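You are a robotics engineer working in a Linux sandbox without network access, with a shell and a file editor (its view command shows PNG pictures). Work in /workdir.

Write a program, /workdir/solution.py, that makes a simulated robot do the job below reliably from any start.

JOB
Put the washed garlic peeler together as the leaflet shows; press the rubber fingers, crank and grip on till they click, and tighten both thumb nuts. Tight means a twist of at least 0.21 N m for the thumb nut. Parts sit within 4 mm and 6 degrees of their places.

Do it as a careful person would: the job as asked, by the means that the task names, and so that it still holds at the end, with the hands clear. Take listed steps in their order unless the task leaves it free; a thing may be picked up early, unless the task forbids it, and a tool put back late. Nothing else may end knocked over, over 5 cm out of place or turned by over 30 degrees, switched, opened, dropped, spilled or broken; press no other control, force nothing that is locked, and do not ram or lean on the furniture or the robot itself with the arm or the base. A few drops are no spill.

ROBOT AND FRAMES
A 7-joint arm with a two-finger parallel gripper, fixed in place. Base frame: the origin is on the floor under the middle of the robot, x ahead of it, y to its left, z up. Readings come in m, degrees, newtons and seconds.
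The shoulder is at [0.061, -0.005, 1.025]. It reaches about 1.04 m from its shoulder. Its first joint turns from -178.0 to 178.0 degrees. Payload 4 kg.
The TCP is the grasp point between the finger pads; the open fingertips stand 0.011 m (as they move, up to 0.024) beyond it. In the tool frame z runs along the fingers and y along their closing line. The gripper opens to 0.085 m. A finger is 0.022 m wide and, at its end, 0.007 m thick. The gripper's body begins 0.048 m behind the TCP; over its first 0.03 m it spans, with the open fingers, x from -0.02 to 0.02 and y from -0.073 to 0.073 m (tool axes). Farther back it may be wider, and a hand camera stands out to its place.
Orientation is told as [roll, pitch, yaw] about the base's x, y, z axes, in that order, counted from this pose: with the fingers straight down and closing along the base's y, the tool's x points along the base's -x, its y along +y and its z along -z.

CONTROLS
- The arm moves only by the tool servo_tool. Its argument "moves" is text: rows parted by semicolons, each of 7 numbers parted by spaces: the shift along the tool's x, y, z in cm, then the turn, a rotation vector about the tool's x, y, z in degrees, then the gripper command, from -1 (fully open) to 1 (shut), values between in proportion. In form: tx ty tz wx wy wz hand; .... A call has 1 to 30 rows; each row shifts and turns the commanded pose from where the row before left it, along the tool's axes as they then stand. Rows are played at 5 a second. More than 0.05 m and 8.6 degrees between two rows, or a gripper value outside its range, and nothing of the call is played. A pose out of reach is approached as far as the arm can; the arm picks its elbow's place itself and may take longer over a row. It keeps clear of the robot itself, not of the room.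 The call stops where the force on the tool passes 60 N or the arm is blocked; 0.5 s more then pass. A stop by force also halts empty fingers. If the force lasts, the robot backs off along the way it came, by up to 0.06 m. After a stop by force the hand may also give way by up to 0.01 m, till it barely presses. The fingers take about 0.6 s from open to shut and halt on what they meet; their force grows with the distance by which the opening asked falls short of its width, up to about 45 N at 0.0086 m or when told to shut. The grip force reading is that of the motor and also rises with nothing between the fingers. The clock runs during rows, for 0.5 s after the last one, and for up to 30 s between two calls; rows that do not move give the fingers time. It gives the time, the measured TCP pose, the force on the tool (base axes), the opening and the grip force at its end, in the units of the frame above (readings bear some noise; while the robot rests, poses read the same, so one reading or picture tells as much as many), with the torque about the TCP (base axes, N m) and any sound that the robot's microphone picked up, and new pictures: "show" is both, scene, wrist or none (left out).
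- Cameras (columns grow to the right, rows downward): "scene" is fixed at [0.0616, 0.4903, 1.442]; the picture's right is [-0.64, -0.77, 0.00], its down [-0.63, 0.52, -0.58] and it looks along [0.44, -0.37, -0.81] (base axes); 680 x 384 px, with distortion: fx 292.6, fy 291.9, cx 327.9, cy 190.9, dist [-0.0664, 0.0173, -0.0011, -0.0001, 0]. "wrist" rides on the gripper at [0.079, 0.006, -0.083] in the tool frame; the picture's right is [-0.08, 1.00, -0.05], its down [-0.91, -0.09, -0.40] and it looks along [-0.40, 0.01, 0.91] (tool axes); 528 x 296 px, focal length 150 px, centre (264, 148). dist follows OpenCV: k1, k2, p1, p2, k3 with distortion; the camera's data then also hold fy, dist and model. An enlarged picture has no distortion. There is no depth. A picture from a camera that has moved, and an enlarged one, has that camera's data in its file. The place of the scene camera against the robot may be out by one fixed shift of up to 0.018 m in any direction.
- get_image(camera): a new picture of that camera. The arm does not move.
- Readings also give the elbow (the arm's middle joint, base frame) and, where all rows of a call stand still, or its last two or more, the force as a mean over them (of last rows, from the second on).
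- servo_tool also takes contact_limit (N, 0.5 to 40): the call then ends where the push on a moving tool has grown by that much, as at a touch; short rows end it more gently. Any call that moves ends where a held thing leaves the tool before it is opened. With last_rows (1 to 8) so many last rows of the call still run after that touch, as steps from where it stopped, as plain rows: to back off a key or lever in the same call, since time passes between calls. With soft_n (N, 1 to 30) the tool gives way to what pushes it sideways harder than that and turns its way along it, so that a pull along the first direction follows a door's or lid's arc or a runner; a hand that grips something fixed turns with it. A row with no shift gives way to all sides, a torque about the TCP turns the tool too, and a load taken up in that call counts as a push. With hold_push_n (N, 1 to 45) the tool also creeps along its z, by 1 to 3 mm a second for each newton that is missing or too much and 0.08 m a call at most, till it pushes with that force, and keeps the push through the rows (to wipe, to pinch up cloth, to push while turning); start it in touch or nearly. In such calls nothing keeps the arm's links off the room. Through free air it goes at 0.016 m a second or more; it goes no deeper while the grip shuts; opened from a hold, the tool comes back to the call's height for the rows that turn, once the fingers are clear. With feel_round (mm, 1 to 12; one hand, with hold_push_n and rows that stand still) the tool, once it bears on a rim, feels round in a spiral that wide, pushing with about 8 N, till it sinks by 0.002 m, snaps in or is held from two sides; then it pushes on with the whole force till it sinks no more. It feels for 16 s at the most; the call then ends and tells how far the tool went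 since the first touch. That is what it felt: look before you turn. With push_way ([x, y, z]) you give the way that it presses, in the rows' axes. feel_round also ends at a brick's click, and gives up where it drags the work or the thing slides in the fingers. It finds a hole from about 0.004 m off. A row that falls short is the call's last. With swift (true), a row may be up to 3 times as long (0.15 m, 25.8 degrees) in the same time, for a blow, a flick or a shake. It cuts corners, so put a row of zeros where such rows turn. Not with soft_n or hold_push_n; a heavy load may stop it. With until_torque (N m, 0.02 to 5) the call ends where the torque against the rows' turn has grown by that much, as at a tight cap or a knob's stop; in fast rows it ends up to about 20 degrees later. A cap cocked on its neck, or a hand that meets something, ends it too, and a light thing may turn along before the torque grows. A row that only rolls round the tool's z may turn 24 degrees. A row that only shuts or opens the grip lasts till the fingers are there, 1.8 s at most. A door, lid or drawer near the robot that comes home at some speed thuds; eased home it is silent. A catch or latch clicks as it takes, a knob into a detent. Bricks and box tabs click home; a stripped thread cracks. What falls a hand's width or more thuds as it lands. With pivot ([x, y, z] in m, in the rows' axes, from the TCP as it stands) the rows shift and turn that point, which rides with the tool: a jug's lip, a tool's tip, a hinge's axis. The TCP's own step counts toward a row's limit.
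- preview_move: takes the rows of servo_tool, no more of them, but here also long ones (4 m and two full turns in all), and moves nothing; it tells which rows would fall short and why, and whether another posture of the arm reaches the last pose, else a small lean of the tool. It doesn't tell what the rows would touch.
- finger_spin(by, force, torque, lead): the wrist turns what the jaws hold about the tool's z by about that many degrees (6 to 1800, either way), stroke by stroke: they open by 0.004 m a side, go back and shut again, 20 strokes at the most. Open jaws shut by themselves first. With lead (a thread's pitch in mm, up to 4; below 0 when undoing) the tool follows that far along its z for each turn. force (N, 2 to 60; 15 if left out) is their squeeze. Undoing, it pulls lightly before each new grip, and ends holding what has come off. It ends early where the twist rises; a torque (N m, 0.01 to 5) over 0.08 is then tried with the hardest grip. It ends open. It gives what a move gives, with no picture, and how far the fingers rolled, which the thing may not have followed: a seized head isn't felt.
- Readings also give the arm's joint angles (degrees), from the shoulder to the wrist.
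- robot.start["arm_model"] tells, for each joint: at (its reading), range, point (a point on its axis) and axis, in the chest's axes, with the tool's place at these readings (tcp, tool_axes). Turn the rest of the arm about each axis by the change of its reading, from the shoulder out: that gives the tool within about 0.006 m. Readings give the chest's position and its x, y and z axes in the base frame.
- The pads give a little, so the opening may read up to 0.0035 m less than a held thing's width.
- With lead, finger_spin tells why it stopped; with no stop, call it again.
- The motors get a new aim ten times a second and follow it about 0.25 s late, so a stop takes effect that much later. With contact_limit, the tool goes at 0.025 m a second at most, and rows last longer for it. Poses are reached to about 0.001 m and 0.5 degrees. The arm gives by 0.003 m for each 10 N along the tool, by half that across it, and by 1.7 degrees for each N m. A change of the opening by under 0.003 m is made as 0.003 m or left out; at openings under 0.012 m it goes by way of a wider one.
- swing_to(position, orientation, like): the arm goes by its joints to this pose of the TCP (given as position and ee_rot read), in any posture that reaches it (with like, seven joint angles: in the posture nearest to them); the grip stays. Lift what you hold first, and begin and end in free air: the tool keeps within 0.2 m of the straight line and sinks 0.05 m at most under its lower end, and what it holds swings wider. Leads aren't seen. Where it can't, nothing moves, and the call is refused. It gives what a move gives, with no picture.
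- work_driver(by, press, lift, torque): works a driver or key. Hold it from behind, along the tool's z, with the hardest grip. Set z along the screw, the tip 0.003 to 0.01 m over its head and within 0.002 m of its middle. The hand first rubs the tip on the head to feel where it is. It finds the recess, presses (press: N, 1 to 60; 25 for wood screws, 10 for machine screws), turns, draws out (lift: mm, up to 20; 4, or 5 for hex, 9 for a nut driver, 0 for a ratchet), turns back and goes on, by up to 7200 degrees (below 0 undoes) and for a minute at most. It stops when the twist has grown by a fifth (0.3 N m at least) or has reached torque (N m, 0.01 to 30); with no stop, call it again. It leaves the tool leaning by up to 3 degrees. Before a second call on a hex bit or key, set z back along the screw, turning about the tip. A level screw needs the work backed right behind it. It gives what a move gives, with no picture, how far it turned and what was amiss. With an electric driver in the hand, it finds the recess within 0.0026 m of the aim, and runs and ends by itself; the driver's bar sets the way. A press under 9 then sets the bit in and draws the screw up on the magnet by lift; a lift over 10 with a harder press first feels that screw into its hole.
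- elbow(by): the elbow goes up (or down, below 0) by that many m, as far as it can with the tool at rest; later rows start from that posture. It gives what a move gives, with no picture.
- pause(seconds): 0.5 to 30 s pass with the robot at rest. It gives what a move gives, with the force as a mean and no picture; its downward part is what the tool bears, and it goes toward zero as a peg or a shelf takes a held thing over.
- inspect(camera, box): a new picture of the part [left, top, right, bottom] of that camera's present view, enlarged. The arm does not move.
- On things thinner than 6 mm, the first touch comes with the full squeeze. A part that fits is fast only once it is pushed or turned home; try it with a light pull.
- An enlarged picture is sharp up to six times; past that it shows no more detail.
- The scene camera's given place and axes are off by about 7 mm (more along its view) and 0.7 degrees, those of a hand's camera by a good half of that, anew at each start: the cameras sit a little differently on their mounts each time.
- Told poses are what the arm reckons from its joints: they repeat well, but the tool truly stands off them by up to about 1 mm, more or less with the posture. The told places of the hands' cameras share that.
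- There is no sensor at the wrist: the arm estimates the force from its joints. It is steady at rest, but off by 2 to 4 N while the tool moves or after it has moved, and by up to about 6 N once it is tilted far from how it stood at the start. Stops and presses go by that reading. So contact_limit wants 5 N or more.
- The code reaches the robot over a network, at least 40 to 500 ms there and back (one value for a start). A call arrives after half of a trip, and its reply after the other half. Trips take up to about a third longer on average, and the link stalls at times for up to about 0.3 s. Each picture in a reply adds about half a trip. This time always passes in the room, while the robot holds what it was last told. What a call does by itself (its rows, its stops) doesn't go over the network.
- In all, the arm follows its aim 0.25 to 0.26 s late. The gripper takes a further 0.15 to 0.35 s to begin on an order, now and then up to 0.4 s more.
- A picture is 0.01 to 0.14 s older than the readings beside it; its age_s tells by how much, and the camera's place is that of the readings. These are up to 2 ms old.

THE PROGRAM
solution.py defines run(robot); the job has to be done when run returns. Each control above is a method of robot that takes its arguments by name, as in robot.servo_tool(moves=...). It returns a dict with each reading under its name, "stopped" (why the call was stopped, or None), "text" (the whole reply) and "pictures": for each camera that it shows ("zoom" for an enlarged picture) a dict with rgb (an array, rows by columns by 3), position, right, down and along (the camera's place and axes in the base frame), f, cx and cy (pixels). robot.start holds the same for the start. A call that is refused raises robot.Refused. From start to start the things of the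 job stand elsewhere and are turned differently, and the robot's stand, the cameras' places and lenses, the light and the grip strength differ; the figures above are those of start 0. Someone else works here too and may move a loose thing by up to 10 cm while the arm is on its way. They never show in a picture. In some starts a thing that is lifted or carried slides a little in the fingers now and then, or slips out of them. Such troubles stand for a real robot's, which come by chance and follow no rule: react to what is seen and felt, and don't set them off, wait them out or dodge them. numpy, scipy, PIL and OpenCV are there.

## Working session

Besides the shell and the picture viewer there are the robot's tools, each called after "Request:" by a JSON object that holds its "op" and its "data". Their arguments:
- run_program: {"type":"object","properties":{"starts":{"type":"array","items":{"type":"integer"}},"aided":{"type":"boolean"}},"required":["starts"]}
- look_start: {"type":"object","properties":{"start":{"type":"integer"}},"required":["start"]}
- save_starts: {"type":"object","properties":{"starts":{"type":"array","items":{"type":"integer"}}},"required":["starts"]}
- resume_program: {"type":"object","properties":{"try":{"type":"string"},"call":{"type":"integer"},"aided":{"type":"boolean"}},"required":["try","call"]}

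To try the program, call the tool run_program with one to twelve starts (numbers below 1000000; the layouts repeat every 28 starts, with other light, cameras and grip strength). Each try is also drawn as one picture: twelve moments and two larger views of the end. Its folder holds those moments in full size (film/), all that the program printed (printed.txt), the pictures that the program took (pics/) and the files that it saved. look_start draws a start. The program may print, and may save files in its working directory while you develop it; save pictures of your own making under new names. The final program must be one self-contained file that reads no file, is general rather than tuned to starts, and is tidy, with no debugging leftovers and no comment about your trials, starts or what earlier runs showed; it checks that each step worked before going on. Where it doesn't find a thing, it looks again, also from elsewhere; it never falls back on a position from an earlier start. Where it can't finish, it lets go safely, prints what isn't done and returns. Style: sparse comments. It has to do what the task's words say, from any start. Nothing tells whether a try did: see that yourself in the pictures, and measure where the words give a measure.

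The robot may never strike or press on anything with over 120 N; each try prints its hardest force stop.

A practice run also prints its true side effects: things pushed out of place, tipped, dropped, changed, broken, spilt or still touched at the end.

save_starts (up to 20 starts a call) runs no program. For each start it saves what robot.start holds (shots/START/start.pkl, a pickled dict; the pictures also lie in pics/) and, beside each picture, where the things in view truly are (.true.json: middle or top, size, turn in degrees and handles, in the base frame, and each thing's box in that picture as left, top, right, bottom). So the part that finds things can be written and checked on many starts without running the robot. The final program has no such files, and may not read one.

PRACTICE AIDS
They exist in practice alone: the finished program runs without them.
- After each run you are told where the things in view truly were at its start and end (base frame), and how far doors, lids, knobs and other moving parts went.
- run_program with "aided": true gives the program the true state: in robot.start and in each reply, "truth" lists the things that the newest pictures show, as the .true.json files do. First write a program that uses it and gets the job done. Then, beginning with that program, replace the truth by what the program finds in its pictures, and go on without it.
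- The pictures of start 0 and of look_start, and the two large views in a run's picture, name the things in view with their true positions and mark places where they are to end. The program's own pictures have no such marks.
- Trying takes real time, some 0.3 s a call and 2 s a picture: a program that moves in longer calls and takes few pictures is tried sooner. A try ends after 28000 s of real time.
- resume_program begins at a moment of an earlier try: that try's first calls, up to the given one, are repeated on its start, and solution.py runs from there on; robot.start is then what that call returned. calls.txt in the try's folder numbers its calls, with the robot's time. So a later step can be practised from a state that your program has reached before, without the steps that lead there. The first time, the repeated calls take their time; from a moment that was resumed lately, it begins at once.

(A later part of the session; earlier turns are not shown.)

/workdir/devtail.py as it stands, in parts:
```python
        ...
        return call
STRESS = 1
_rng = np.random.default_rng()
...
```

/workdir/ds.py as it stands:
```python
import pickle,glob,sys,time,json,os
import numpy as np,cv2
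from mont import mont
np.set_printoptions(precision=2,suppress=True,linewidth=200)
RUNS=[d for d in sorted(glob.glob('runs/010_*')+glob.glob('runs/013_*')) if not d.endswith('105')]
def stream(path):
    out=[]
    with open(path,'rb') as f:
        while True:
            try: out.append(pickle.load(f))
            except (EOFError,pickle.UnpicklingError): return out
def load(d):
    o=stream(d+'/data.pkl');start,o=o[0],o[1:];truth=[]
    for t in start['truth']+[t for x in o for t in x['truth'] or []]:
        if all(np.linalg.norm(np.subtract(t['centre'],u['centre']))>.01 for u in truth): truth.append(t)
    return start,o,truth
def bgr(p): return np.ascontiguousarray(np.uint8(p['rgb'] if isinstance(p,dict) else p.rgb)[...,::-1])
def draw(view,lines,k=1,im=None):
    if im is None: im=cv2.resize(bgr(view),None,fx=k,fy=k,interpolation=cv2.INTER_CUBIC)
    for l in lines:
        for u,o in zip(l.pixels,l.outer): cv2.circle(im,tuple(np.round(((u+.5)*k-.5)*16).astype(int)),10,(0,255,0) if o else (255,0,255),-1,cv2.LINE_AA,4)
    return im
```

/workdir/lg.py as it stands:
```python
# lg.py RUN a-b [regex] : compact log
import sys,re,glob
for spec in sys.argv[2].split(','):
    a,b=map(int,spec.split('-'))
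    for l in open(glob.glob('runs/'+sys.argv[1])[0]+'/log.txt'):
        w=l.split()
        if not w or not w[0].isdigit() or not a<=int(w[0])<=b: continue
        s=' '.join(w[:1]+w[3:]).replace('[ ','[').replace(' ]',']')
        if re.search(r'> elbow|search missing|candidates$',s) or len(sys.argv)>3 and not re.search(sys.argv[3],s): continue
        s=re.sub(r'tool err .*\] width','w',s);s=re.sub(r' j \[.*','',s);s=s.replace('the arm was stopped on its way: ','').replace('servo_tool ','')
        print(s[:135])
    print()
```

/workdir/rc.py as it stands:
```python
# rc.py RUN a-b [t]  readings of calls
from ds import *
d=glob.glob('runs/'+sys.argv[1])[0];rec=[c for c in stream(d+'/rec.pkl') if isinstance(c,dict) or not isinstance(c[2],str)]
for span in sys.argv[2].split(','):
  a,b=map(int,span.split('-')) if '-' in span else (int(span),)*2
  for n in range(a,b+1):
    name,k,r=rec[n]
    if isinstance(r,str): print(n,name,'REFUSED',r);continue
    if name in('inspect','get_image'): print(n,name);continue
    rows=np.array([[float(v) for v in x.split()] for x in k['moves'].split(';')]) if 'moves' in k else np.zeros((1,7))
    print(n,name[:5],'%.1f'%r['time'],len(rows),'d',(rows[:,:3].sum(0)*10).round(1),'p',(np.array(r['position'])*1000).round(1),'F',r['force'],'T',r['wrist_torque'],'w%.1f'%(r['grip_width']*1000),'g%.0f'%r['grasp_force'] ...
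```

Request:
{"op": "run_program", "data": {"starts": [223,224,225,226,227,228,229,230,231,232], "aided": true}}

```text
start 223: the program ran to its end; ended at 2296 s after 1005 calls; force stops 0; side effects: peeler rotor was dropped, not set down; peeler drum was dropped, not set down; picture: runs/032_start223/film.png
truly, at the start (base frame, m): peeler base middle [0.414, 0.378, 0.792], turned 32.0 degrees; skin pan middle [0.319, 0.517, 0.748], turned -58.0 degrees; thrust collar middle [0.391, 0.583, 0.743], turned 57.0 degrees; rotor middle [0.173, 0.428, 0.788], turned 142.0 degrees; peeler drum middle [0.626, 0.375, 0.773], turned -57.0 degrees; peeler lid middle [0.525, 0.191, 0.749], turned 172.0 degrees; brass bush middle [0.106, 0.569, 0.746], turned 28.0 degrees; feed stopper middle [0.714, 0.253, 0.749], turned 21.0 degrees; rubber finger middle [0.261, 0.253, 0.745], turned -118.0 degrees; rubber finger middle [0.323, 0.645, 0.745], turned -36.0 degrees; rubber finger middle [0.615, 0.091, 0.745], turned -21.0 degrees; rubber finger middle [0.253, 0.597, 0.745], turned 161.0 degrees; rubber finger middle [0.321, 0.259, 0.745], turned 18.0 degrees; rubber finger middle [0.161, 0.539, 0.745], turned -41.0 degrees; thumb nut middle [0.312, 0.777, 0.744], turned 8.0 degrees; thumb nut middle [0.217, 0.706, 0.744], turned 72.0 degrees
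truly, at the end (base frame, m): peeler base middle [0.414, 0.378, 0.792], turned 32.0 degrees; skin pan middle [0.414, 0.378, 0.761], turned -58.0 degrees; rotor middle [0.414, 0.378, 0.824], turned 119.0 degrees; peeler drum middle [0.415, 0.378, 0.79], turned -55.0 degrees; peeler lid middle [0.415, 0.379, 0.837], turned -148.0 degrees; brass bush middle [0.414, 0.379, 0.834], turned 102.0 degrees; feed stopper middle [0.395, 0.411, 0.849], turned -25.0 degrees; thumb nut middle [0.347, 0.336, 0.838], turned 53.0 degrees; thumb nut middle [0.482, 0.42, 0.838], turned 107.0 degrees; crank middle [0.39, 0.363, 0.874], turned -147.0 degrees; crank grip middle [0.367, 0.348, 0.887], turned 94.0 degrees
Trying again: the arm was stopped on its way: the held thing left the tool
Trying again: the arm was stopped on its way: the held thing left the tool
Trying again: the arm was stopped on its way: the held thing left the tool
Trying again: the arm was stopped on its way: the held thing left the tool
Trying again: the arm was stopped on its way: the held thing left the tool
Trying again: the arm was stopped on its way: the held thing left the tool
Trying again: the arm was stopped on its way: the held thing left the tool
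Trying again: the arm was stopped on its way: the held thing left the tool
Trying again: the jaws don't get down round the crank
Trying again: the arm was stopped on its way: the held thing left the tool
The peeler is together and both nuts are tight.

start 224: the program ran to its end; ended at 2081 s after 1083 calls; force stops 0; side effects: none; picture: runs/032_start224/film.png
truly, at the start (base frame, m): peeler base middle [0.507, 0.339, 0.793], turned -48.0 degrees; skin pan middle [0.455, 0.555, 0.748], turned -112.0 degrees; thrust collar middle [0.351, 0.449, 0.743], turned 113.0 degrees; rotor middle [0.311, 0.344, 0.789], turned -70.0 degrees; peeler drum middle [0.724, 0.243, 0.773], turned 131.0 degrees; peeler lid middle [0.63, 0.102, 0.749], turned 121.0 degrees; brass bush middle [0.686, 0.375, 0.745], turned -141.0 degrees; feed stopper middle [0.287, 0.621, 0.749], turned -111.0 degrees; rubber finger middle [0.787, -0.025, 0.744], turned 142.0 degrees; rubber finger middle [0.646, 0.425, 0.744], turned 24.0 degrees; thumb nut middle [0.339, 0.211, 0.744], turned -86.0 degrees; thumb nut middle [0.274, 0.706, 0.744], turned 137.0 degrees; crank middle [0.618, -0.035, 0.747], turned -130.0 degrees; crank grip middle [0.876, 0.093, 0.75], turned 72.0 degrees
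truly, at the end (base frame, m): peeler base middle [0.507, 0.339, 0.793], turned -48.0 degrees; skin pan middle [0.508, 0.34, 0.761], turned -157.0 degrees; rotor middle [0.507, 0.34, 0.826], turned -77.0 degrees; peeler drum middle [0.508, 0.34, 0.791], turned -140.0 degrees; peeler lid middle [0.508, 0.34, 0.839], turned 132.0 degrees; brass bush middle [0.507, 0.34, 0.836], turned -124.0 degrees; feed stopper middle [0.537, 0.366, 0.851], turned -81.0 degrees; thumb nut middle [0.453, 0.401, 0.841], turned -14.0 degrees; thumb nut middle [0.561, 0.278, 0.84], turned 154.0 degrees; crank middle [0.488, 0.362, 0.876], turned 130.0 degrees; crank grip middle [0.469, 0.384, 0.889], turned 42.0 degrees
Trying again: the arm was stopped on its way: the held thing left the tool
Trying again: the arm was stopped on its way: the held thing left the tool
Trying again: the arm was stopped on its way: the held thing left the tool
Trying again: the arm was stopped on its way: the held thing left the tool
Trying again: the arm was stopped on its way: the held thing left the tool
Trying again: the arm was stopped on its way: the held thing left the tool
Trying again: the arm was stopped on its way: the held thing left the tool
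Trying again: the arm was stopped on its way: the held thing left the tool
Trying again: the arm was stopped on its way: the held thing left the tool
Trying again: the arm was stopped on its way: the held thing left the tool
The peeler is together and both nuts are tight.

start 225: the program ran to its end; ended at 2308 s after 1317 calls; force stops 0; side effects: none; picture: runs/032_start225/film.png
truly, at the start (base frame, m): peeler base middle [0.435, 0.362, 0.804], turned 135.0 degrees; skin pan middle [0.596, 0.106, 0.758], turned -135.0 degrees; thrust collar middle [0.521, 0.525, 0.753], turned 145.0 degrees; rotor middle [0.695, 0.311, 0.8], turned -180.0 degrees; peeler drum middle [0.195, 0.416, 0.784], turned -48.0 degrees; peeler lid middle [0.314, 0.595, 0.759], turned 3.0 degrees; brass bush middle [0.361, 0.472, 0.756], turned 94.0 degrees; feed stopper middle [0.873, 0.289, 0.759], turned -142.0 degrees; rubber finger middle [0.416, 0.212, 0.755], turned -163.0 degrees; rubber finger middle [0.364, 0.739, 0.755], turned -104.0 degrees; rubber finger middle [0.436, 0.516, 0.755], turned 21.0 degrees; rubber finger middle [0.149, 0.603, 0.755], turned -87.0 degrees; rubber finger middle [0.273, 0.284, 0.755], turned -153.0 degrees; rubber finger middle [0.462, 0.656, 0.755], turned 0.0 degrees; thumb nut middle [0.57, 0.386, 0.754], turned 55.0 degrees; thumb nut middle [0.146, 0.645, 0.754], turned -14.0 degrees
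truly, at the end (base frame, m): peeler base middle [0.435, 0.362, 0.804], turned 135.0 degrees; skin pan middle [0.435, 0.362, 0.772], turned -145.0 degrees; rotor middle [0.435, 0.362, 0.838], turned -178.0 degrees; peeler drum middle [0.434, 0.362, 0.802], turned -172.0 degrees; peeler lid middle [0.435, 0.362, 0.851], turned -45.0 degrees; brass bush middle [0.435, 0.361, 0.848], turned 14.0 degrees; feed stopper middle [0.408, 0.334, 0.863], turned -3.0 degrees; thumb nut middle [0.376, 0.421, 0.852], turned -25.0 degrees; thumb nut middle [0.493, 0.304, 0.852], turned -149.0 degrees; crank middle [0.457, 0.341, 0.888], turned -44.0 degrees; crank grip middle [0.478, 0.321, 0.901], turned -29.0 degrees
Trying again: the pan isn't where it was seen
Trying again: the jaws don't get down round the rotor
Trying again: the arm was stopped on its way: the held thing left the tool
Trying again: the arm was stopped on its way: the held thing left the tool
Trying again: the arm was stopped on its way: stopped in row 4: the held thing left the tool; the commanded pose is now the measured one
Trying again: the jaws didn't get the finger
Trying again: the arm was stopped on its way: stopped in row 5: the held thing left the tool; the commanded pose is now the measured one
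Trying again: the arm was stopped on its way: stopped in row 4: the held thing left the tool; the commanded pose is now the measured one
Trying again: the arm was stopped on its way: the held thing left the tool
Trying again: the arm was stopped on its way: the held thing left the tool
Trying again: the arm was stopped on its way: the held thing left the tool
Trying again: the arm was stopped on its way: the held thing left the tool
Trying again: the arm was stopped on its way: the held thing left the tool
Trying again: the arm was stopped on its way: the held thing left the tool
Trying again: the arm was stopped on its way: the held thing left the tool
Trying again: the arm was stopped on its way: the held thing left the tool
The peeler is together and both nuts are tight.

start 226: the program ran to its end; ended at 1574 s after 836 calls; force stops 0; side effects: none; picture: runs/032_start226/film.png
truly, at the start (base frame, m): peeler base middle [0.436, 0.362, 0.796], turned -48.0 degrees; skin pan middle [0.31, 0.532, 0.749], turned 141.0 degrees; thrust collar middle [0.254, 0.691, 0.744], turned -139.0 degrees; rotor middle [0.226, 0.407, 0.791], turned -40.0 degrees; peeler drum middle [0.633, 0.29, 0.776], turned -40.0 degrees; peeler lid middle [0.541, 0.107, 0.75], turned 9.0 degrees; brass bush middle [0.517, 0.522, 0.747], turned 45.0 degrees; feed stopper middle [0.077, 0.62, 0.75], turned 173.0 degrees; rubber finger middle [0.347, 0.208, 0.746], turned -5.0 degrees; rubber finger middle [0.309, 0.318, 0.746], turned -69.0 degrees; rubber finger middle [0.166, 0.519, 0.746], turned -22.0 degrees; rubber finger middle [0.051, 0.524, 0.746], turned -96.0 degrees; rubber finger middle [0.497, 0.566, 0.746], turned 26.0 degrees; rubber finger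 middle [0.865, 0.414, 0.746], turned -101.0 degrees; thumb nut middle [0.7, 0.153, 0.745], turned -38.0 degrees; thumb nut middle [0.232, 0.771, 0.745], turned -82.0 degrees
truly, at the end (base frame, m): peeler base middle [0.437, 0.362, 0.796], turned -48.0 degrees; skin pan middle [0.437, 0.361, 0.763], turned 125.0 degrees; peeler drum middle [0.437, 0.361, 0.793], turned 21.0 degrees; peeler lid middle [0.437, 0.362, 0.842], turned 132.0 degrees; brass bush middle [0.436, 0.363, 0.84], turned 56.0 degrees; feed stopper middle [0.467, 0.389, 0.854], turned 143.0 degrees; thumb nut middle [0.38, 0.423, 0.844], turned 138.0 degrees; thumb nut middle [0.493, 0.3, 0.843], turned 128.0 degrees; crank middle [0.416, 0.386, 0.88], turned 131.0 degrees; crank grip middle [0.396, 0.407, 0.893], turned -74.0 degrees
Trying again: the arm was stopped on its way: the held thing left the tool
Trying again: the arm was stopped on its way: the held thing left the tool
Trying again: the arm was stopped on its way: the held thing left the tool
Trying again: the arm was stopped on its way: the held thing left the tool
The peeler is together and both nuts are tight.

start 227: the program ran to its end; ended at 3568 s after 2063 calls; force stops 0; side effects: peeler plug on the floor; picture: runs/032_start227/film.png
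truly, at the start (base frame, m): peeler base middle [0.518, 0.358, 0.788], turned -30.0 degrees; skin pan middle [0.365, 0.515, 0.744], turned -63.0 degrees; thrust collar middle [0.108, 0.403, 0.74], turned -98.0 degrees; rotor middle [0.726, 0.182, 0.784], turned -53.0 degrees; peeler drum middle [0.326, 0.35, 0.769], turned 77.0 degrees; peeler lid middle [0.621, -0.026, 0.745], turned 125.0 degrees; brass bush middle [0.589, 0.43, 0.742], turned -51.0 degrees; feed stopper middle [0.535, 0.173, 0.745], turned 50.0 degrees; rubber finger middle [0.337, 0.155, 0.741], turned 150.0 degrees; rubber finger middle [0.162, 0.453, 0.741], turned 143.0 degrees; rubber finger middle [0.373, 0.141, 0.741], turned 159.0 degrees; rubber finger middle [0.252, 0.519, 0.741], turned -156.0 degrees; rubber finger middle [0.469, 0.166, 0.741], turned -105.0 degrees; rubber finger middle [0.424, 0.199, 0.741], turned 145.0 degrees; thumb nut middle [0.367, 0.266, 0.74], turned 61.0 degrees; thumb nut middle [0.382, 0.725, 0.74], turned 155.0 degrees
truly, at the end (base frame, m): peeler base middle [0.518, 0.358, 0.788], turned -30.0 degrees; skin pan middle [0.519, 0.358, 0.757], turned -49.0 degrees; rotor middle [0.518, 0.359, 0.819], turned -58.0 degrees; peeler drum middle [0.519, 0.358, 0.786], turned 152.0 degrees; peeler lid middle [0.519, 0.359, 0.832], turned 150.0 degrees; brass bush middle [0.519, 0.359, 0.829], turned -29.0 degrees; thumb nut middle [0.367, 0.266, 0.74], turned 61.0 degrees; thumb nut middle [0.382, 0.725, 0.74], turned 155.0 degrees; crank middle [0.856, -0.003, 0.743], turned -162.0 degrees; crank grip middle [0.921, 0.2, 0.746], turned 39.0 degrees
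Trying again: the arm was stopped on its way: the held thing left the tool
Trying again: the arm was stopped on its way: the held thing left the tool
Trying again: the finger isn't where it was seen
Trying again: the arm was stopped on its way: the held thing left the tool
Trying again: the arm was stopped on its way: the held thing left the tool
Trying again: the arm was stopped on its way: the held thing left the tool
Trying again: the arm was stopped on its way: the held thing left the tool
Trying again: the arm was stopped on its way: stopped in row 5: the arm was blocked (forearm on the robot's body); the commanded pose is now the measured one
Trying again: the arm was stopped on its way: stopped in row 6: the arm was blocked (forearm on the robot's body); the commanded pose is now the measured one
Trying again: the stopper isn't found
Trying again: the stopper isn't found
Trying again: the stopper isn't found
Trying again: the stopper isn't found
Trying again: the stopper isn't found
Stopped: the stopper isn't found. Not done: stopper, nut, nut, crank, grip

start 228: the program ran to its end; ended at 1882 s after 1083 calls; force stops 0; side effects: none; picture: runs/032_start228/film.png
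truly, at the start (base frame, m): peeler base middle [0.535, -0.072, 0.79], turned -173.0 degrees; skin pan middle [0.38, -0.556, 0.745], turned 109.0 degrees; thrust collar middle [0.438, 0.235, 0.74], turned 93.0 degrees; rotor middle [0.419, 0.086, 0.786], turned 20.0 degrees; peeler drum middle [0.329, -0.164, 0.77], turned 18.0 degrees; peeler lid middle [0.77, 0.149, 0.746], turned -108.0 degrees; brass bush middle [0.318, 0.111, 0.743], turned -114.0 degrees; feed stopper middle [0.553, 0.094, 0.746], turned 36.0 degrees; rubber finger middle [0.619, -0.182, 0.742], turned 169.0 degrees; rubber finger middle [0.369, -0.072, 0.742], turned 159.0 degrees; rubber finger middle [0.62, -0.51, 0.742], turned 150.0 degrees; rubber finger middle [0.439, -0.336, 0.742], turned -51.0 degrees; rubber finger middle [0.333, -0.007, 0.742], turned -13.0 degrees; rubber finger middle [0.29, -0.052, 0.742], turned -16.0 degrees; thumb nut middle [0.663, 0.049, 0.741], turned -46.0 degrees; thumb nut middle [0.292, 0.069, 0.741], turned 161.0 degrees
truly, at the end (base frame, m): peeler base middle [0.535, -0.072, 0.79], turned -173.0 degrees; skin pan middle [0.535, -0.072, 0.758], turned 76.0 degrees; rotor middle [0.534, -0.072, 0.822], turned 9.0 degrees; peeler drum middle [0.536, -0.072, 0.788], turned -33.0 degrees; peeler lid middle [0.535, -0.072, 0.835], turned -173.0 degrees; brass bush middle [0.535, -0.072, 0.832], turned 118.0 degrees; feed stopper middle [0.531, -0.034, 0.847], turned 94.0 degrees; rubber finger middle [0.512, -0.043, 0.789], turned 150.0 degrees; thumb nut middle [0.615, -0.062, 0.836], turned -56.0 degrees; thumb nut middle [0.455, -0.082, 0.836], turned 71.0 degrees; crank middle [0.506, -0.076, 0.872], turned -171.0 degrees; crank grip middle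 [0.478, -0.081, 0.885], turned -164.0 degrees
Trying again: the arm was stopped on its way: stopped in row 16: the held thing left the tool; the commanded pose is now the measured one
Trying again: the arm was stopped on its way: the held thing left the tool
Trying again: the arm was stopped on its way: the held thing left the tool
Trying again: the arm was stopped on its way: the held thing left the tool
Trying again: the arm was stopped on its way: the held thing left the tool
Trying again: the arm was stopped on its way: stopped in row 23: the held thing left the tool; the commanded pose is now the measured one
Trying again: the arm was stopped on its way: the held thing left the tool
Trying again: the arm was stopped on its way: the held thing left the tool
Trying again: the arm was stopped on its way: the held thing left the tool
Trying again: the arm was stopped on its way: the held thing left the tool
Trying again: the arm was stopped on its way: the held thing left the tool
The peeler is together and both nuts are tight.

start 229: the program ran to its end; ended at 1909 s after 1003 calls; force stops 0; side effects: none; picture: runs/032_start229/film.png
truly, at the start (base frame, m): peeler base middle [0.569, -0.21, 0.798], turned -91.0 degrees; skin pan middle [0.371, -0.378, 0.755], turned 158.0 degrees; thrust collar middle [0.393, -0.074, 0.75], turned 142.0 degrees; rotor middle [0.406, 0.024, 0.794], turned -169.0 degrees; peeler drum middle [0.522, -0.39, 0.779], turned -20.0 degrees; peeler lid middle [0.391, -0.168, 0.756], turned -122.0 degrees; brass bush middle [0.341, -0.077, 0.752], turned 113.0 degrees; feed stopper middle [0.546, -0.066, 0.756], turned -164.0 degrees; rubber finger middle [0.573, 0.073, 0.752], turned 8.0 degrees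; rubber finger middle [0.576, 0.125, 0.752], turned -8.0 degrees; rubber finger middle [0.368, 0.212, 0.752], turned 110.0 degrees; rubber finger middle [0.601, 0.002, 0.752], turned -54.0 degrees; rubber finger middle [0.465, -0.608, 0.752], turned 172.0 degrees; rubber finger middle [0.637, 0.274, 0.752], turned -73.0 degrees; thumb nut middle [0.278, -0.213, 0.751], turned 152.0 degrees; thumb nut middle [0.299, -0.134, 0.751], turned 91.0 degrees
truly, at the end (base frame, m): peeler base middle [0.569, -0.209, 0.798], turned -90.0 degrees; skin pan middle [0.569, -0.209, 0.768], turned 163.0 degrees; rotor middle [0.569, -0.21, 0.83], turned -176.0 degrees; peeler drum middle [0.569, -0.209, 0.796], turned 27.0 degrees; peeler lid middle [0.569, -0.209, 0.842], turned -90.0 degrees; brass bush middle [0.569, -0.21, 0.839], turned 135.0 degrees; feed stopper middle [0.532, -0.21, 0.853], turned 78.0 degrees; rubber finger middle [0.534, -0.212, 0.798], turned -118.0 degrees; rubber finger middle [0.553, -0.241, 0.797], turned 65.0 degrees; thumb nut middle [0.569, -0.287, 0.843], turned -169.0 degrees; thumb nut middle [0.568, -0.132, 0.843], turned 105.0 degrees; crank middle [0.57, -0.238, 0.877], turned -89.0 degrees; crank grip middle [0.57, -0.266, 0.889], turned 98.0 degrees
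Trying again: the arm was stopped on its way: the held thing left the tool
Trying again: the arm was stopped on its way: the held thing left the tool
Trying again: the arm was stopped on its way: the held thing left the tool
Trying again: the arm was stopped on its way: the held thing left the tool
Trying again: the arm was stopped on its way: the held thing left the tool
Trying again: the arm was stopped on its way: the held thing left the tool
Trying again: the arm was stopped on its way: the held thing left the tool
Trying again: the arm was stopped on its way: the held thing left the tool
The peeler is together and both nuts are tight.

start 230: the program ran to its end; ended at 2041 s after 1107 calls; force stops 0; side effects: none; picture: runs/032_start230/film.png
truly, at the start (base frame, m): peeler base middle [0.441, -0.114, 0.799], turned -87.0 degrees; skin pan middle [0.348, -0.367, 0.755], turned 70.0 degrees; thrust collar middle [0.341, -0.23, 0.75], turned -125.0 degrees; rotor middle [0.349, 0.086, 0.795], turned 103.0 degrees; peeler drum middle [0.563, -0.306, 0.78], turned -68.0 degrees; peeler lid middle [0.522, 0.172, 0.756], turned -2.0 degrees; brass bush middle [0.34, -0.031, 0.752], turned 67.0 degrees; feed stopper middle [0.586, -0.026, 0.756], turned 113.0 degrees; rubber finger middle [0.667, 0.17, 0.752], turned -65.0 degrees; rubber finger middle [0.551, -0.553, 0.752], turned -58.0 degrees; rubber finger middle [0.294, 0.197, 0.752], turned 173.0 degrees; rubber finger middle [0.682, -0.158, 0.752], turned 16.0 degrees; rubber finger middle [0.341, 0.19, 0.752], turned 173.0 degrees; rubber finger middle [0.317, -0.145, 0.752], turned 174.0 degrees; thumb nut middle [0.439, 0.081, 0.751], turned 45.0 degrees; thumb nut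 middle [0.452, 0.345, 0.751], turned 27.0 degrees
truly, at the end (base frame, m): peeler base middle [0.442, -0.114, 0.799], turned -87.0 degrees; skin pan middle [0.442, -0.114, 0.768], turned -111.0 degrees; rotor middle [0.442, -0.113, 0.832], turned 92.0 degrees; peeler drum middle [0.443, -0.114, 0.797], turned -30.0 degrees; peeler lid middle [0.442, -0.114, 0.844], turned 93.0 degrees; brass bush middle [0.442, -0.113, 0.841], turned -12.0 degrees; feed stopper middle [0.481, -0.112, 0.856], turned 135.0 degrees; thumb nut middle [0.437, -0.034, 0.845], turned -176.0 degrees; thumb nut middle [0.446, -0.194, 0.845], turned 121.0 degrees; crank middle [0.441, -0.084, 0.881], turned 91.0 degrees; crank grip middle [0.441, -0.056, 0.893], turned 89.0 degrees; leaflet middle [0.811, -0.061, 0.872], turned -89.0 degrees
Trying again: the arm was stopped on its way: the held thing left the tool
Trying again: the arm was stopped on its way: the held thing left the tool
Trying again: the arm was stopped on its way: the held thing left the tool
Trying again: the arm was stopped on its way: the held thing left the tool
Trying again: the arm was stopped on its way: the held thing left the tool
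Trying again: the arm was stopped on its way: the held thing left the tool
Trying again: the arm was stopped on its way: the held thing left the tool
Trying again: the arm was stopped on its way: the held thing left the tool
Trying again: the arm was stopped on its way: the held thing left the tool
Trying again: the arm was stopped on its way: the held thing left the tool
Trying again: the stopper isn't where it was seen
Trying again: the arm was stopped on its way: the held thing left the tool
The peeler is together and both nuts are tight.

start 231: the program ran to its end; ended at 2258 s after 1177 calls; force stops 0; side effects: none; picture: runs/032_start231/film.png
truly, at the start (base frame, m): peeler base middle [0.481, -0.156, 0.794], turned -92.0 degrees; skin pan middle [0.489, 0.067, 0.75], turned -68.0 degrees; thrust collar middle [0.656, -0.303, 0.745], turned -40.0 degrees; rotor middle [0.483, -0.418, 0.789], turned -149.0 degrees; peeler drum middle [0.505, 0.298, 0.775], turned 74.0 degrees; peeler lid middle [0.307, -0.299, 0.751], turned -72.0 degrees; brass bush middle [0.629, -0.232, 0.747], turned -86.0 degrees; feed stopper middle [0.312, 0.093, 0.751], turned -19.0 degrees; rubber finger middle [0.681, -0.137, 0.747], turned 42.0 degrees; rubber finger middle [0.276, 0.007, 0.747], turned 9.0 degrees; rubber finger middle [0.476, -0.561, 0.747], turned -8.0 degrees; rubber finger middle [0.747, 0.168, 0.747], turned -137.0 degrees; rubber finger middle [0.612, -0.13, 0.747], turned -82.0 degrees; rubber finger middle [0.577, -0.19, 0.747], turned 0.0 degrees; thumb nut middle [0.679, 0.184, 0.746], turned -94.0 degrees; thumb nut middle [0.404, 0.034, 0.746], turned 121.0 degrees
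truly, at the end (base frame, m): peeler base middle [0.481, -0.156, 0.794], turned -92.0 degrees; skin pan middle [0.481, -0.156, 0.763], turned -129.0 degrees; rotor middle [0.481, -0.155, 0.825], turned 176.0 degrees; peeler drum middle [0.482, -0.157, 0.791], turned 105.0 degrees; peeler lid middle [0.481, -0.156, 0.838], turned 88.0 degrees; brass bush middle [0.481, -0.156, 0.835], turned -85.0 degrees; feed stopper middle [0.518, -0.158, 0.849], turned -41.0 degrees; rubber finger middle [0.461, -0.186, 0.794], turned 139.0 degrees; thumb nut middle [0.478, -0.235, 0.839], turned 100.0 degrees; thumb nut middle [0.484, -0.077, 0.839], turned -29.0 degrees; crank middle [0.483, -0.127, 0.874], turned 86.0 degrees; crank grip middle [0.484, -0.1, 0.886], turned -58.0 degrees
Trying again: the arm was stopped on its way: the held thing left the tool
Trying again: the arm was stopped on its way: the held thing left the tool
Trying again: the arm was stopped on its way: the held thing left the tool
Trying again: the arm was stopped on its way: the held thing left the tool
Trying again: the arm was stopped on its way: stopped in row 1: the held thing left the tool; the commanded pose is now the measured one
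Trying again: the arm was stopped on its way: the held thing left the tool
Trying again: the arm was stopped on its way: the held thing left the tool
Trying again: the arm was stopped on its way: the held thing left the tool
Trying again: the arm was stopped on its way: stopped in row 8: the held thing left the tool; the commanded pose is now the measured one
Trying again: the arm was stopped on its way: the held thing left the tool
The peeler is together and both nuts are tight.

start 232: the program ran to its end; ended at 2633 s after 1397 calls; force stops 0; side effects: none; picture: runs/032_start232/film.png
truly, at the start (base frame, m): peeler base middle [0.515, -0.212, 0.802], turned 179.0 degrees; skin pan middle [0.563, 0.0, 0.758], turned -117.0 degrees; thrust collar middle [0.328, -0.122, 0.753], turned 64.0 degrees; rotor middle [0.576, -0.396, 0.798], turned -142.0 degrees; peeler drum middle [0.375, 0.038, 0.783], turned -113.0 degrees; peeler lid middle [0.355, -0.485, 0.759], turned -58.0 degrees; brass bush middle [0.707, 0.131, 0.755], turned -158.0 degrees; feed stopper middle [0.494, 0.205, 0.759], turned -174.0 degrees; rubber finger middle [0.651, -0.189, 0.754], turned 18.0 degrees; rubber finger middle [0.389, 0.145, 0.754], turned -2.0 degrees; rubber finger middle [0.488, -0.609, 0.754], turned 131.0 degrees; rubber finger middle [0.356, -0.217, 0.754], turned 170.0 degrees; rubber finger middle [0.427, -0.039, 0.754], turned -59.0 degrees; rubber finger middle [0.542, 0.102, 0.754], turned -129.0 degrees; thumb nut middle [0.699, 0.052, 0.754], turned 0.0 degrees; thumb nut middle [0.498, -0.107, 0.754], turned -77.0 degrees
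truly, at the end (base frame, m): peeler base middle [0.515, -0.212, 0.802], turned 179.0 degrees; skin pan middle [0.515, -0.212, 0.771], turned -87.0 degrees; rotor middle [0.517, -0.212, 0.834], turned -142.0 degrees; peeler drum middle [0.515, -0.213, 0.8], turned 109.0 degrees; peeler lid middle [0.516, -0.212, 0.846], turned -1.0 degrees; brass bush middle [0.517, -0.212, 0.844], turned 105.0 degrees; feed stopper middle [0.515, -0.25, 0.858], turned 144.0 degrees; rubber finger middle [0.482, -0.198, 0.803], turned -160.0 degrees; rubber finger middle [0.51, -0.176, 0.802], turned 167.0 degrees; thumb nut middle [0.595, -0.214, 0.847], turned -64.0 degrees; thumb nut middle [0.436, -0.21, 0.847], turned 68.0 degrees; crank middle [0.546, -0.213, 0.882], turned -2.0 degrees; crank grip middle [0.574, -0.214, 0.894], turned -138.0 degrees
Trying again: the arm was stopped on its way: the held thing left the tool
Trying again: the jaws didn't get the finger
Trying again: the arm was stopped on its way: stopped in row 3: the held thing left the tool; the commanded pose is now the measured one
Trying again: the arm was stopped on its way: stopped in row 8: the held thing left the tool; the commanded pose is now the measured one
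Trying again: the arm was stopped on its way: the held thing left the tool
Trying again: the arm was stopped on its way: the held thing left the tool
Trying again: the arm was stopped on its way: the held thing left the tool
Trying again: the arm was stopped on its way: the held thing left the tool
Trying again: the arm was stopped on its way: the held thing left the tool
Trying again: the arm was stopped on its way: the held thing left the tool
Trying again: the arm was stopped on its way: the held thing left the tool
Trying again: the arm was stopped on its way: the held thing left the tool
Trying again: the arm was stopped on its way: the held thing left the tool
Trying again: the arm was stopped on its way: the held thing left the tool
Trying again: the arm was stopped on its way: the held thing left the tool
Trying again: the arm was stopped on its way: the held thing left the tool
Trying again: the arm was stopped on its way: the held thing left the tool
Trying again: the arm was stopped on its way: the held thing left the tool
The peeler is together and both nuts are tight.
```

```bash
cd /workdir && sed -i 's/^STRESS = 1/STRESS = 0/' devtail.py; python lg.py 032_start227 0-9999 | grep -B12 -A3 -E "TROUBLE.*blocked" | cut -c1-190; for s in 225 232 223; do echo == $s;  python lg.py 032_start$s 0-9999 | grep -B6 -A3 -E "TROUBLE the jaws" | cut -c1-170; done
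```

```text
622 candidates stopper[537 393 837] tilt180 s0.33, stopper[535 393 837] tilt0 s0.26, stopper[520 363 837] tilt0 s0.24
628 scrutinise False stopper[536 393 837] tilt150 s0.29 TRUE [-1099 -1473 -832] tilt 180
634 scrutinise False stopper[470 435 831] tilt107 s0.07 TRUE [-1033 -1515 -826] tilt 180
646 candidates stopper[910 197 745] tilt0 s0.32, stopper[916 202 745] tilt180 s0.32, stopper[371 271 745] tilt180 s0.29
646 candidates stopper[551 399 766] tilt90 s0.39
646 candidates stopper[537 392 837] tilt180 s0.30, stopper[520 364 837] tilt180 s0.28, stopper[542 386 837] tilt0 s0.23
652 scrutinise False stopper[924 -291 747] tilt92 s0.13 TRUE [-1487 -789 -742] tilt 180
658 scrutinise False stopper[165 234 754] tilt88 s0.12 TRUE [-728 -1314 -749] tilt 180
670 candidates stopper[912 201 745] tilt0 s0.41, stopper[370 269 745] tilt0 s0.41, stopper[369 270 745] tilt180 s0.40
670 candidates stopper[536 391 837] tilt180 s0.30, stopper[520 363 837] tilt180 s0.24, stopper[534 393 837] tilt0 s0.23
676 scrutinise False stopper[918 202 751] tilt95 s0.30 TRUE [-1481 -1282 -746] tilt 180
681 > {} z943.9 F [-0.8, -1.1, 1.0] w0.0 the forearm leant on something, up to 41 N | hardest press of base, trunk or arm so far: 40 N 
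682 TROUBLE stopped in row 5: the arm was blocked (forearm on the robot's body); the commanded pose is now the measured one
688 candidates stopper[411 359 763] tilt90 s0.27, stopper[415 362 758] tilt0 s0.26, stopper[422 370 758] tilt180 s0.23
696 scrutinise False stopper[-134 479 755] tilt91 s0.13 TRUE [-429 -1559 -750] tilt 180
702 scrutinise False stopper[171 199 760] tilt100 s0.07 TRUE [-734 -1279 -755] tilt 180
--
712 scrutinise False stopper[537 393 838] tilt160 s0.31 TRUE [-1100 -1473 -833] tilt 180
718 scrutinise False stopper[422 354 745] tilt174 s0.13 TRUE [-985 -1434 -740] tilt 180
730 candidates stopper[373 267 745] tilt0 s0.31, stopper[371 270 745] tilt180 s0.30, stopper[917 202 745] tilt180 s0.28
730 candidates stopper[471 364 758] tilt0 s0.22
730 candidates stopper[552 394 761] tilt180 s0.31, stopper[544 398 761] tilt0 s0.24
730 candidates stopper[537 392 837] tilt180 s0.34, stopper[536 391 837] tilt0 s0.29, stopper[521 364 837] tilt180 s0.28
736 scrutinise False stopper[127 259 747] tilt71 s0.10 TRUE [-690 -1339 -742] tilt 180
743 scrutinise False stopper[922 -277 763] tilt70 s0.10 TRUE [-1485 -803 -758] tilt 180
755 candidates stopper[916 206 750] tilt90 s0.44, stopper[370 269 745] tilt180 s0.42, stopper[388 716 745] tilt180 s0.41
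755 candidates stopper[536 391 837] tilt180 s0.31, stopper[533 393 837] tilt0 s0.26, stopper[520 363 837] tilt180 s0.24
761 scrutinise False stopper[382 722 750] tilt88 s0.20 TRUE [-945 -1802 -745] tilt 180
766 > {} z943.9 F [0.4, -0.3, 0.7] w0.0 the forearm leant on something, up to 43 N | hardest press of base, trunk or arm so far: 40 N |
767 TROUBLE stopped in row 6: the arm was blocked (forearm on the robot's body); the commanded pose is now the measured one
773 candidates stopper[422 369 758] tilt180 s0.30, stopper[404 360 758] tilt0 s0.26
781 scrutinise False stopper[32 326 750] tilt73 s0.17 TRUE [-595 -1406 -745] tilt 180
787 scrutinise False stopper[420 358 748] tilt93 s0.11 TRUE [-983 -1438 -743] tilt 180
== 225
90 check_hold collar* change [0. 0. 0.] [0. 0. 0.] score 0.95 w 21.6
92 lower err [0.3 -0.1 1.1] [0. -0.1 0.] F [-1.4 1.5 3.9]
95 glance True [0.5 0.2 -0.] [-0. -0. 0.] score 0.77
95 mount collar cpu 33 TRUE thrust collar [0.1 -0.9 0.1] tilt 0 ======
97 grasp cost 1.7 att [0. -0. 0. -22.] w12 r0.71
99 examine rotor[696 311 800] tilt0 s0.90
101 TROUBLE the jaws don't get down round the rotor
110 scrutinise True rotor[696 311 800] tilt0 s0.85 TRUE [-1 0 0] tilt 0
110 grasp cost 1.7 att [0. 0. 0. 4.] w12 r0.71
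113 examine rotor[696 311 800] tilt0 s0.88
--
447 candidates finger[313 555 762] tilt90 s0.21
447 candidates finger[446 266 769] tilt90 s0.24, finger[422 290 776] tilt0 s0.23, finger[337 374 769] tilt90 s0.23
447 candidates finger[455 394 803] tilt0 s0.94, finger[398 364 804] tilt0 s0.93, finger[414 332 804] tilt0 s0.92
453 scrutinise True finger[256 369 758] tilt110 s0.89 TRUE [-1 0 1] tilt 111
455 grasp cost 8.8 att [58. -16. 0. 75.] w16 r0.41
459 examine finger[255 369 759] tilt110 s0.90
462 TROUBLE the jaws didn't get the finger
465 candidates drum[188 420 784] tilt0 s0.82, finger[248 371 755] tilt90 s0.81, drum[377 376 809] tilt90 s0.52
474 scrutinise True finger[248 371 756] tilt98 s0.86 TRUE [0 0 1] tilt 99
474 grasp cost 5.0 att [45. 2. 0. 93.] w16 r0.42
== 232
166 lower err [0.4 0.1 1.7] [-0.1 0.2 -0.2] F [-0.9 0.7 2.8]
170 > {} z818.4 F [-3.0, 0.7, 14.3] w14.7 heard: snap
171 press way [-1.4 1.5 -9.] now [-0.4 0.2 -1.6] [-0.1 -0.1 -0.] F [-1.4 1.5 3.4]
173 mount finger cpu 38 TRUE rubber finger [-2.2 -0.3 0.4] tilt 0 ======
175 grasp cost 2.4 att [-48. -20. 0. -67.] w15 r0.36
179 examine finger[357 -216 754] tilt90 s0.91
182 TROUBLE the jaws didn't get the finger
185 grasp cost 7.7 att [48. -36. 0. 53.] w15 r0.36
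189 examine finger[427 -38 755] tilt90 s0.90
193 check_hold finger change [1.6 0.5 0.3] [-0. -0.3 -0.] score 0.73 w 14.0
== 223
817 scrutinise True crank[599 253 747] tilt89 s0.70
819 grasp cost 2.5 att [36. 13. 0. -70.] w21 r0.58
822 examine crank[599 253 747] tilt89 s0.64 WEAK
828 scrutinise True crank[599 253 747] tilt88 s0.72
828 grasp cost 2.5 att [36. 13. 0. -70.] w21 r0.58
831 examine crank[598 253 747] tilt90 s0.67
833 TROUBLE the jaws don't get down round the crank
842 scrutinise True crank[599 253 747] tilt90 s0.71
842 grasp cost 2.7 att [42. 15. 0. 110.] w21 r0.58
846 examine crank[598 253 747] tilt90 s0.81
```

```bash
cd /workdir && export OMP_NUM_THREADS=1; cat jj.py; python jj.py 032 227:676-683; python rc.py 032_start227 677-683 | cut -c1-200; python rc.py 032_start225 99-102| cut -c1-200; python rc.py 032_start232 179-183| cut -c1-200; python lg.py 032_start225 0-95 | cut -c1-150 | head -40; grep -h "leant on\|blocked" runs/0{26,29,30,31,32}_*/log.txt | cut -c1-200 | head -20
```

```text
from lib import *
for a in sys.argv[2:]:
    r,ns=a.split(':');d=glob.glob('runs/%s_start%s'%(sys.argv[1],r))[0];rec=record(d);arm=Arm(Fake(rec));x,y=map(int,ns.split('-'))
    for n in range(x,y+1):
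        c=rec[n]
        if c[0] in('inspect','get_image'): continue
        st=arm.read(c[2]);p=arm.pose
        print(r,n,c[0][:5],c[1].get('moves','').count(';')+1,'b%.0f r%.2f z%.2f'%(arm.bearing(p.p),norm((p.p-arm.shoulder)[:2]),p.p[2]-arm.shoulder[2]),arm.attitude(p).round().astype(int)[[0,1,3]],np.round(arm.joints).astype(int),'X'*bool(st))
227 677 servo 16 b85 r0.46 z-0.08 [  0 -18   0] [ 78  16  -8 112   5  34  -4] 
227 679 servo 6 b106 r0.31 z-0.08 [ 11 -18  -2] [ 75  -1 -16 133 -26  36  34] 
227 681 servo 5 b106 r0.34 z-0.08 [ -1 -16   5] [130   2  24 129   1  34   4] X
227 682 servo 4 b106 r0.31 z-0.08 [ 11 -18  -2] [122  -3  29 135 -24  35  31] 
227 683 servo 3 b106 r0.31 z-0.03 [ 10 -18  -1] [120  -9  25 128 -14  45  19] 
677 servo 1030.1 16 d [-267.7 -528.5  -87.1] p [102.8 455.  943.6] F [2.0, -0.8, 0.3] T [0.17, 0.2, 0.41] w0.0 g34  
678 inspect
679 servo 1032.2 6 d [-146.2 -134.9  -44.9] p [-27.  297.  944.8] F [2.4, -0.8, -1.0] T [0.31, 0.25, 0.15] w0.0 g34  
680 inspect
681 servo 1038.2 5 d [135.  -78.7  56.4] p [-31.7 325.6 943.9] F [-0.8, -1.1, 1.0] T [0.08, -0.23, 0.1] w0.0 g34  stopped in row 5: the arm was blocked (forearm on 
682 servo 1039.6 4 d [-27.2  -5.   -8. ] p [-27.9 296.9 944.6] F [0.2, 0.2, 0.3] T [-0.03, -0.05, 0.08] w0.0 g34  
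683 servo 1040.8 3 d [ 15.1  -9.5 -46.7] p [-26.8 296.4 995.1] F [1.0, -2.1, 0.4] T [0.29, 0.13, 0.0] w0.0 g34  
99 inspect
100 servo 161.1 1 d [-0.1  0.3 10.1] p [695.  311.8 884.7] F [1.0, 1.9, 0.6] T [-0.25, 0.07, -0.05] w26.3 g0  
101 servo 164.7 15 d [ 0.9  0.9 57.8] p [697.6 310.5 824.8] F [-0.5, 1.2, 1.4] T [-0.17, -0.25, 0.17] w26.3 g0  
102 servo 165.8 3 d [  0.   -0.2 -50. ] p [696.9 310.2 874.8] F [0.0, 1.3, 0.1] T [-0.2, -0.03, 0.09] w26.3 g0  
179 inspect
180 servo 271.4 1 d [-9.6  0.   4.6] p [ 360.6 -197.   789.8] F [-0.1, 0.7, 1.4] T [0.2, -0.04, 0.08] w29.3 g0  
181 servo 273.6 8 d [-16.1   0.   12.5] p [ 360.4 -196.6  769.5] F [0.1, -0.2, 1.1] T [0.11, -0.17, 0.21] w29.3 g0  
182 servo 275.1 1 d [0. 0. 0.] p [ 360.4 -196.5  769.7] F [0.8, -0.3, 0.1] T [-0.05, -0.07, 0.14] w0.0 g23  
183 servo 276.4 3 d [ 39.4  -0.  -30.8] p [ 359.9 -197.3  820. ] F [0.2, 1.3, -2.4] T [-0.26, 0.11, 0.13] w0.0 g23  
3 > swing_to {'position': [0.5594909694944425, 0.02265596137392103, 1.1018], 'orientation': [0, 0, -177.41439972831967], 'like': [2.585
34 calibrate E [2.5 2.4 -2.4] [-0.3 -0.1 -0.2] base [434.7 362.7 747.4] 135.3 scale 0.9849 q 0.98
34 candidates grip[835 337 760] tilt90 s0.71, grip[153 641 760] tilt90 s0.44, grip[362 473 765] tilt180 s0.44
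34 take_stock stopper[874 289 759] tilt0 s0.94, lid[314 596 760] tilt0 s0.91, finger[461 657 755] tilt90 s0.89, finger[436 517 755] til
36 grasp cost 0.1 att [-0. 0. 0. 4.] w18 r0.55
38 examine pan[595 106 758] tilt0 s0.00 WEAK
44 scrutinise False pan[571 115 816] tilt46 s0.07 TRUE [-45 -40 -58] tilt 0
44 TROUBLE the pan isn't where it was seen
49 candidates pan[527 76 758] tilt0 s0.76, pan[178 425 758] tilt0 s0.51, pan[313 585 758] tilt0 s0.29
49 candidates pan[314 581 765] tilt0 s0.23
49 candidates pan[705 304 762] tilt0 s0.42
55 scrutinise True pan[527 75 758] tilt0 s0.85 TRUE [-1 0 0] tilt 0
57 grasp cost 0.1 att [0. 0. 0. -9.] w18 r0.47
60 examine pan[527 75 758] tilt0 s0.85
64 check_hold pan change [0.6 -0. -0.2] [0.1 0.3 -0.] score 0.89 w 17.3
65 fetch pan w 17.3/17.7
67 sight base moved [0.2 -0.3] score 0.87
70 check_hold pan* change [0. 0. 0.] [0. 0. 0.] score 1.14 w 17.3
72 lower err [0.2 -0. 1.2] [-0.1 0. 0.1] F [0.1 -0.1 2.6]
75 glance True [0.6 -0.6 -0.] [-0. -0. -0.] score 0.85
75 mount pan cpu 32 TRUE skin pan [0.1 -0.4 -0.] tilt 0 ======
77 grasp cost 1.0 att [0. -0. 0. -49.] w22 r0.70
80 examine collar[521 525 753] tilt0 s0.93
84 check_hold collar change [-0.6 -0. 0.1] [0. -0.1 0.] score 0.64 w 21.6
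85 fetch collar w 21.6/21.7
87 sight base moved [-0.1 0.4] score 0.89
90 check_hold collar* change [0. 0. 0.] [0. 0. 0.] score 0.95 w 21.6
92 lower err [0.3 -0.1 1.1] [0. -0.1 0.] F [-1.4 1.5 3.9]
95 glance True [0.5 0.2 -0.] [-0. -0. 0.] score 0.77
95 mount collar cpu 33 TRUE thrust collar [0.1 -0.9 0.1] tilt 0 ======

 681 1038.2 p198    > servo_tool {} z943.9 F [-0.8, -1.1, 1.0] w0.0 the forearm leant on something, up to 41 N | hardest press of base, trunk or arm so far: 40 N | stops so far: 1 | stopped in row 5: 
 682 1039.6 p198 TROUBLE the arm was stopped on its way: stopped in row 5: the arm was blocked (forearm on the robot's body); the commanded pose is now the measured one
 766 1213.7 p237    > servo_tool {} z943.9 F [0.4, -0.3, 0.7] w0.0 the forearm leant on something, up to 43 N | hardest press of base, trunk or arm so far: 40 N | stops so far: 2 | stopped in row 6: t
 767 1215.2 p237 TROUBLE the arm was stopped on its way: stopped in row 6: the arm was blocked (forearm on the robot's body); the commanded pose is now the measured one
```

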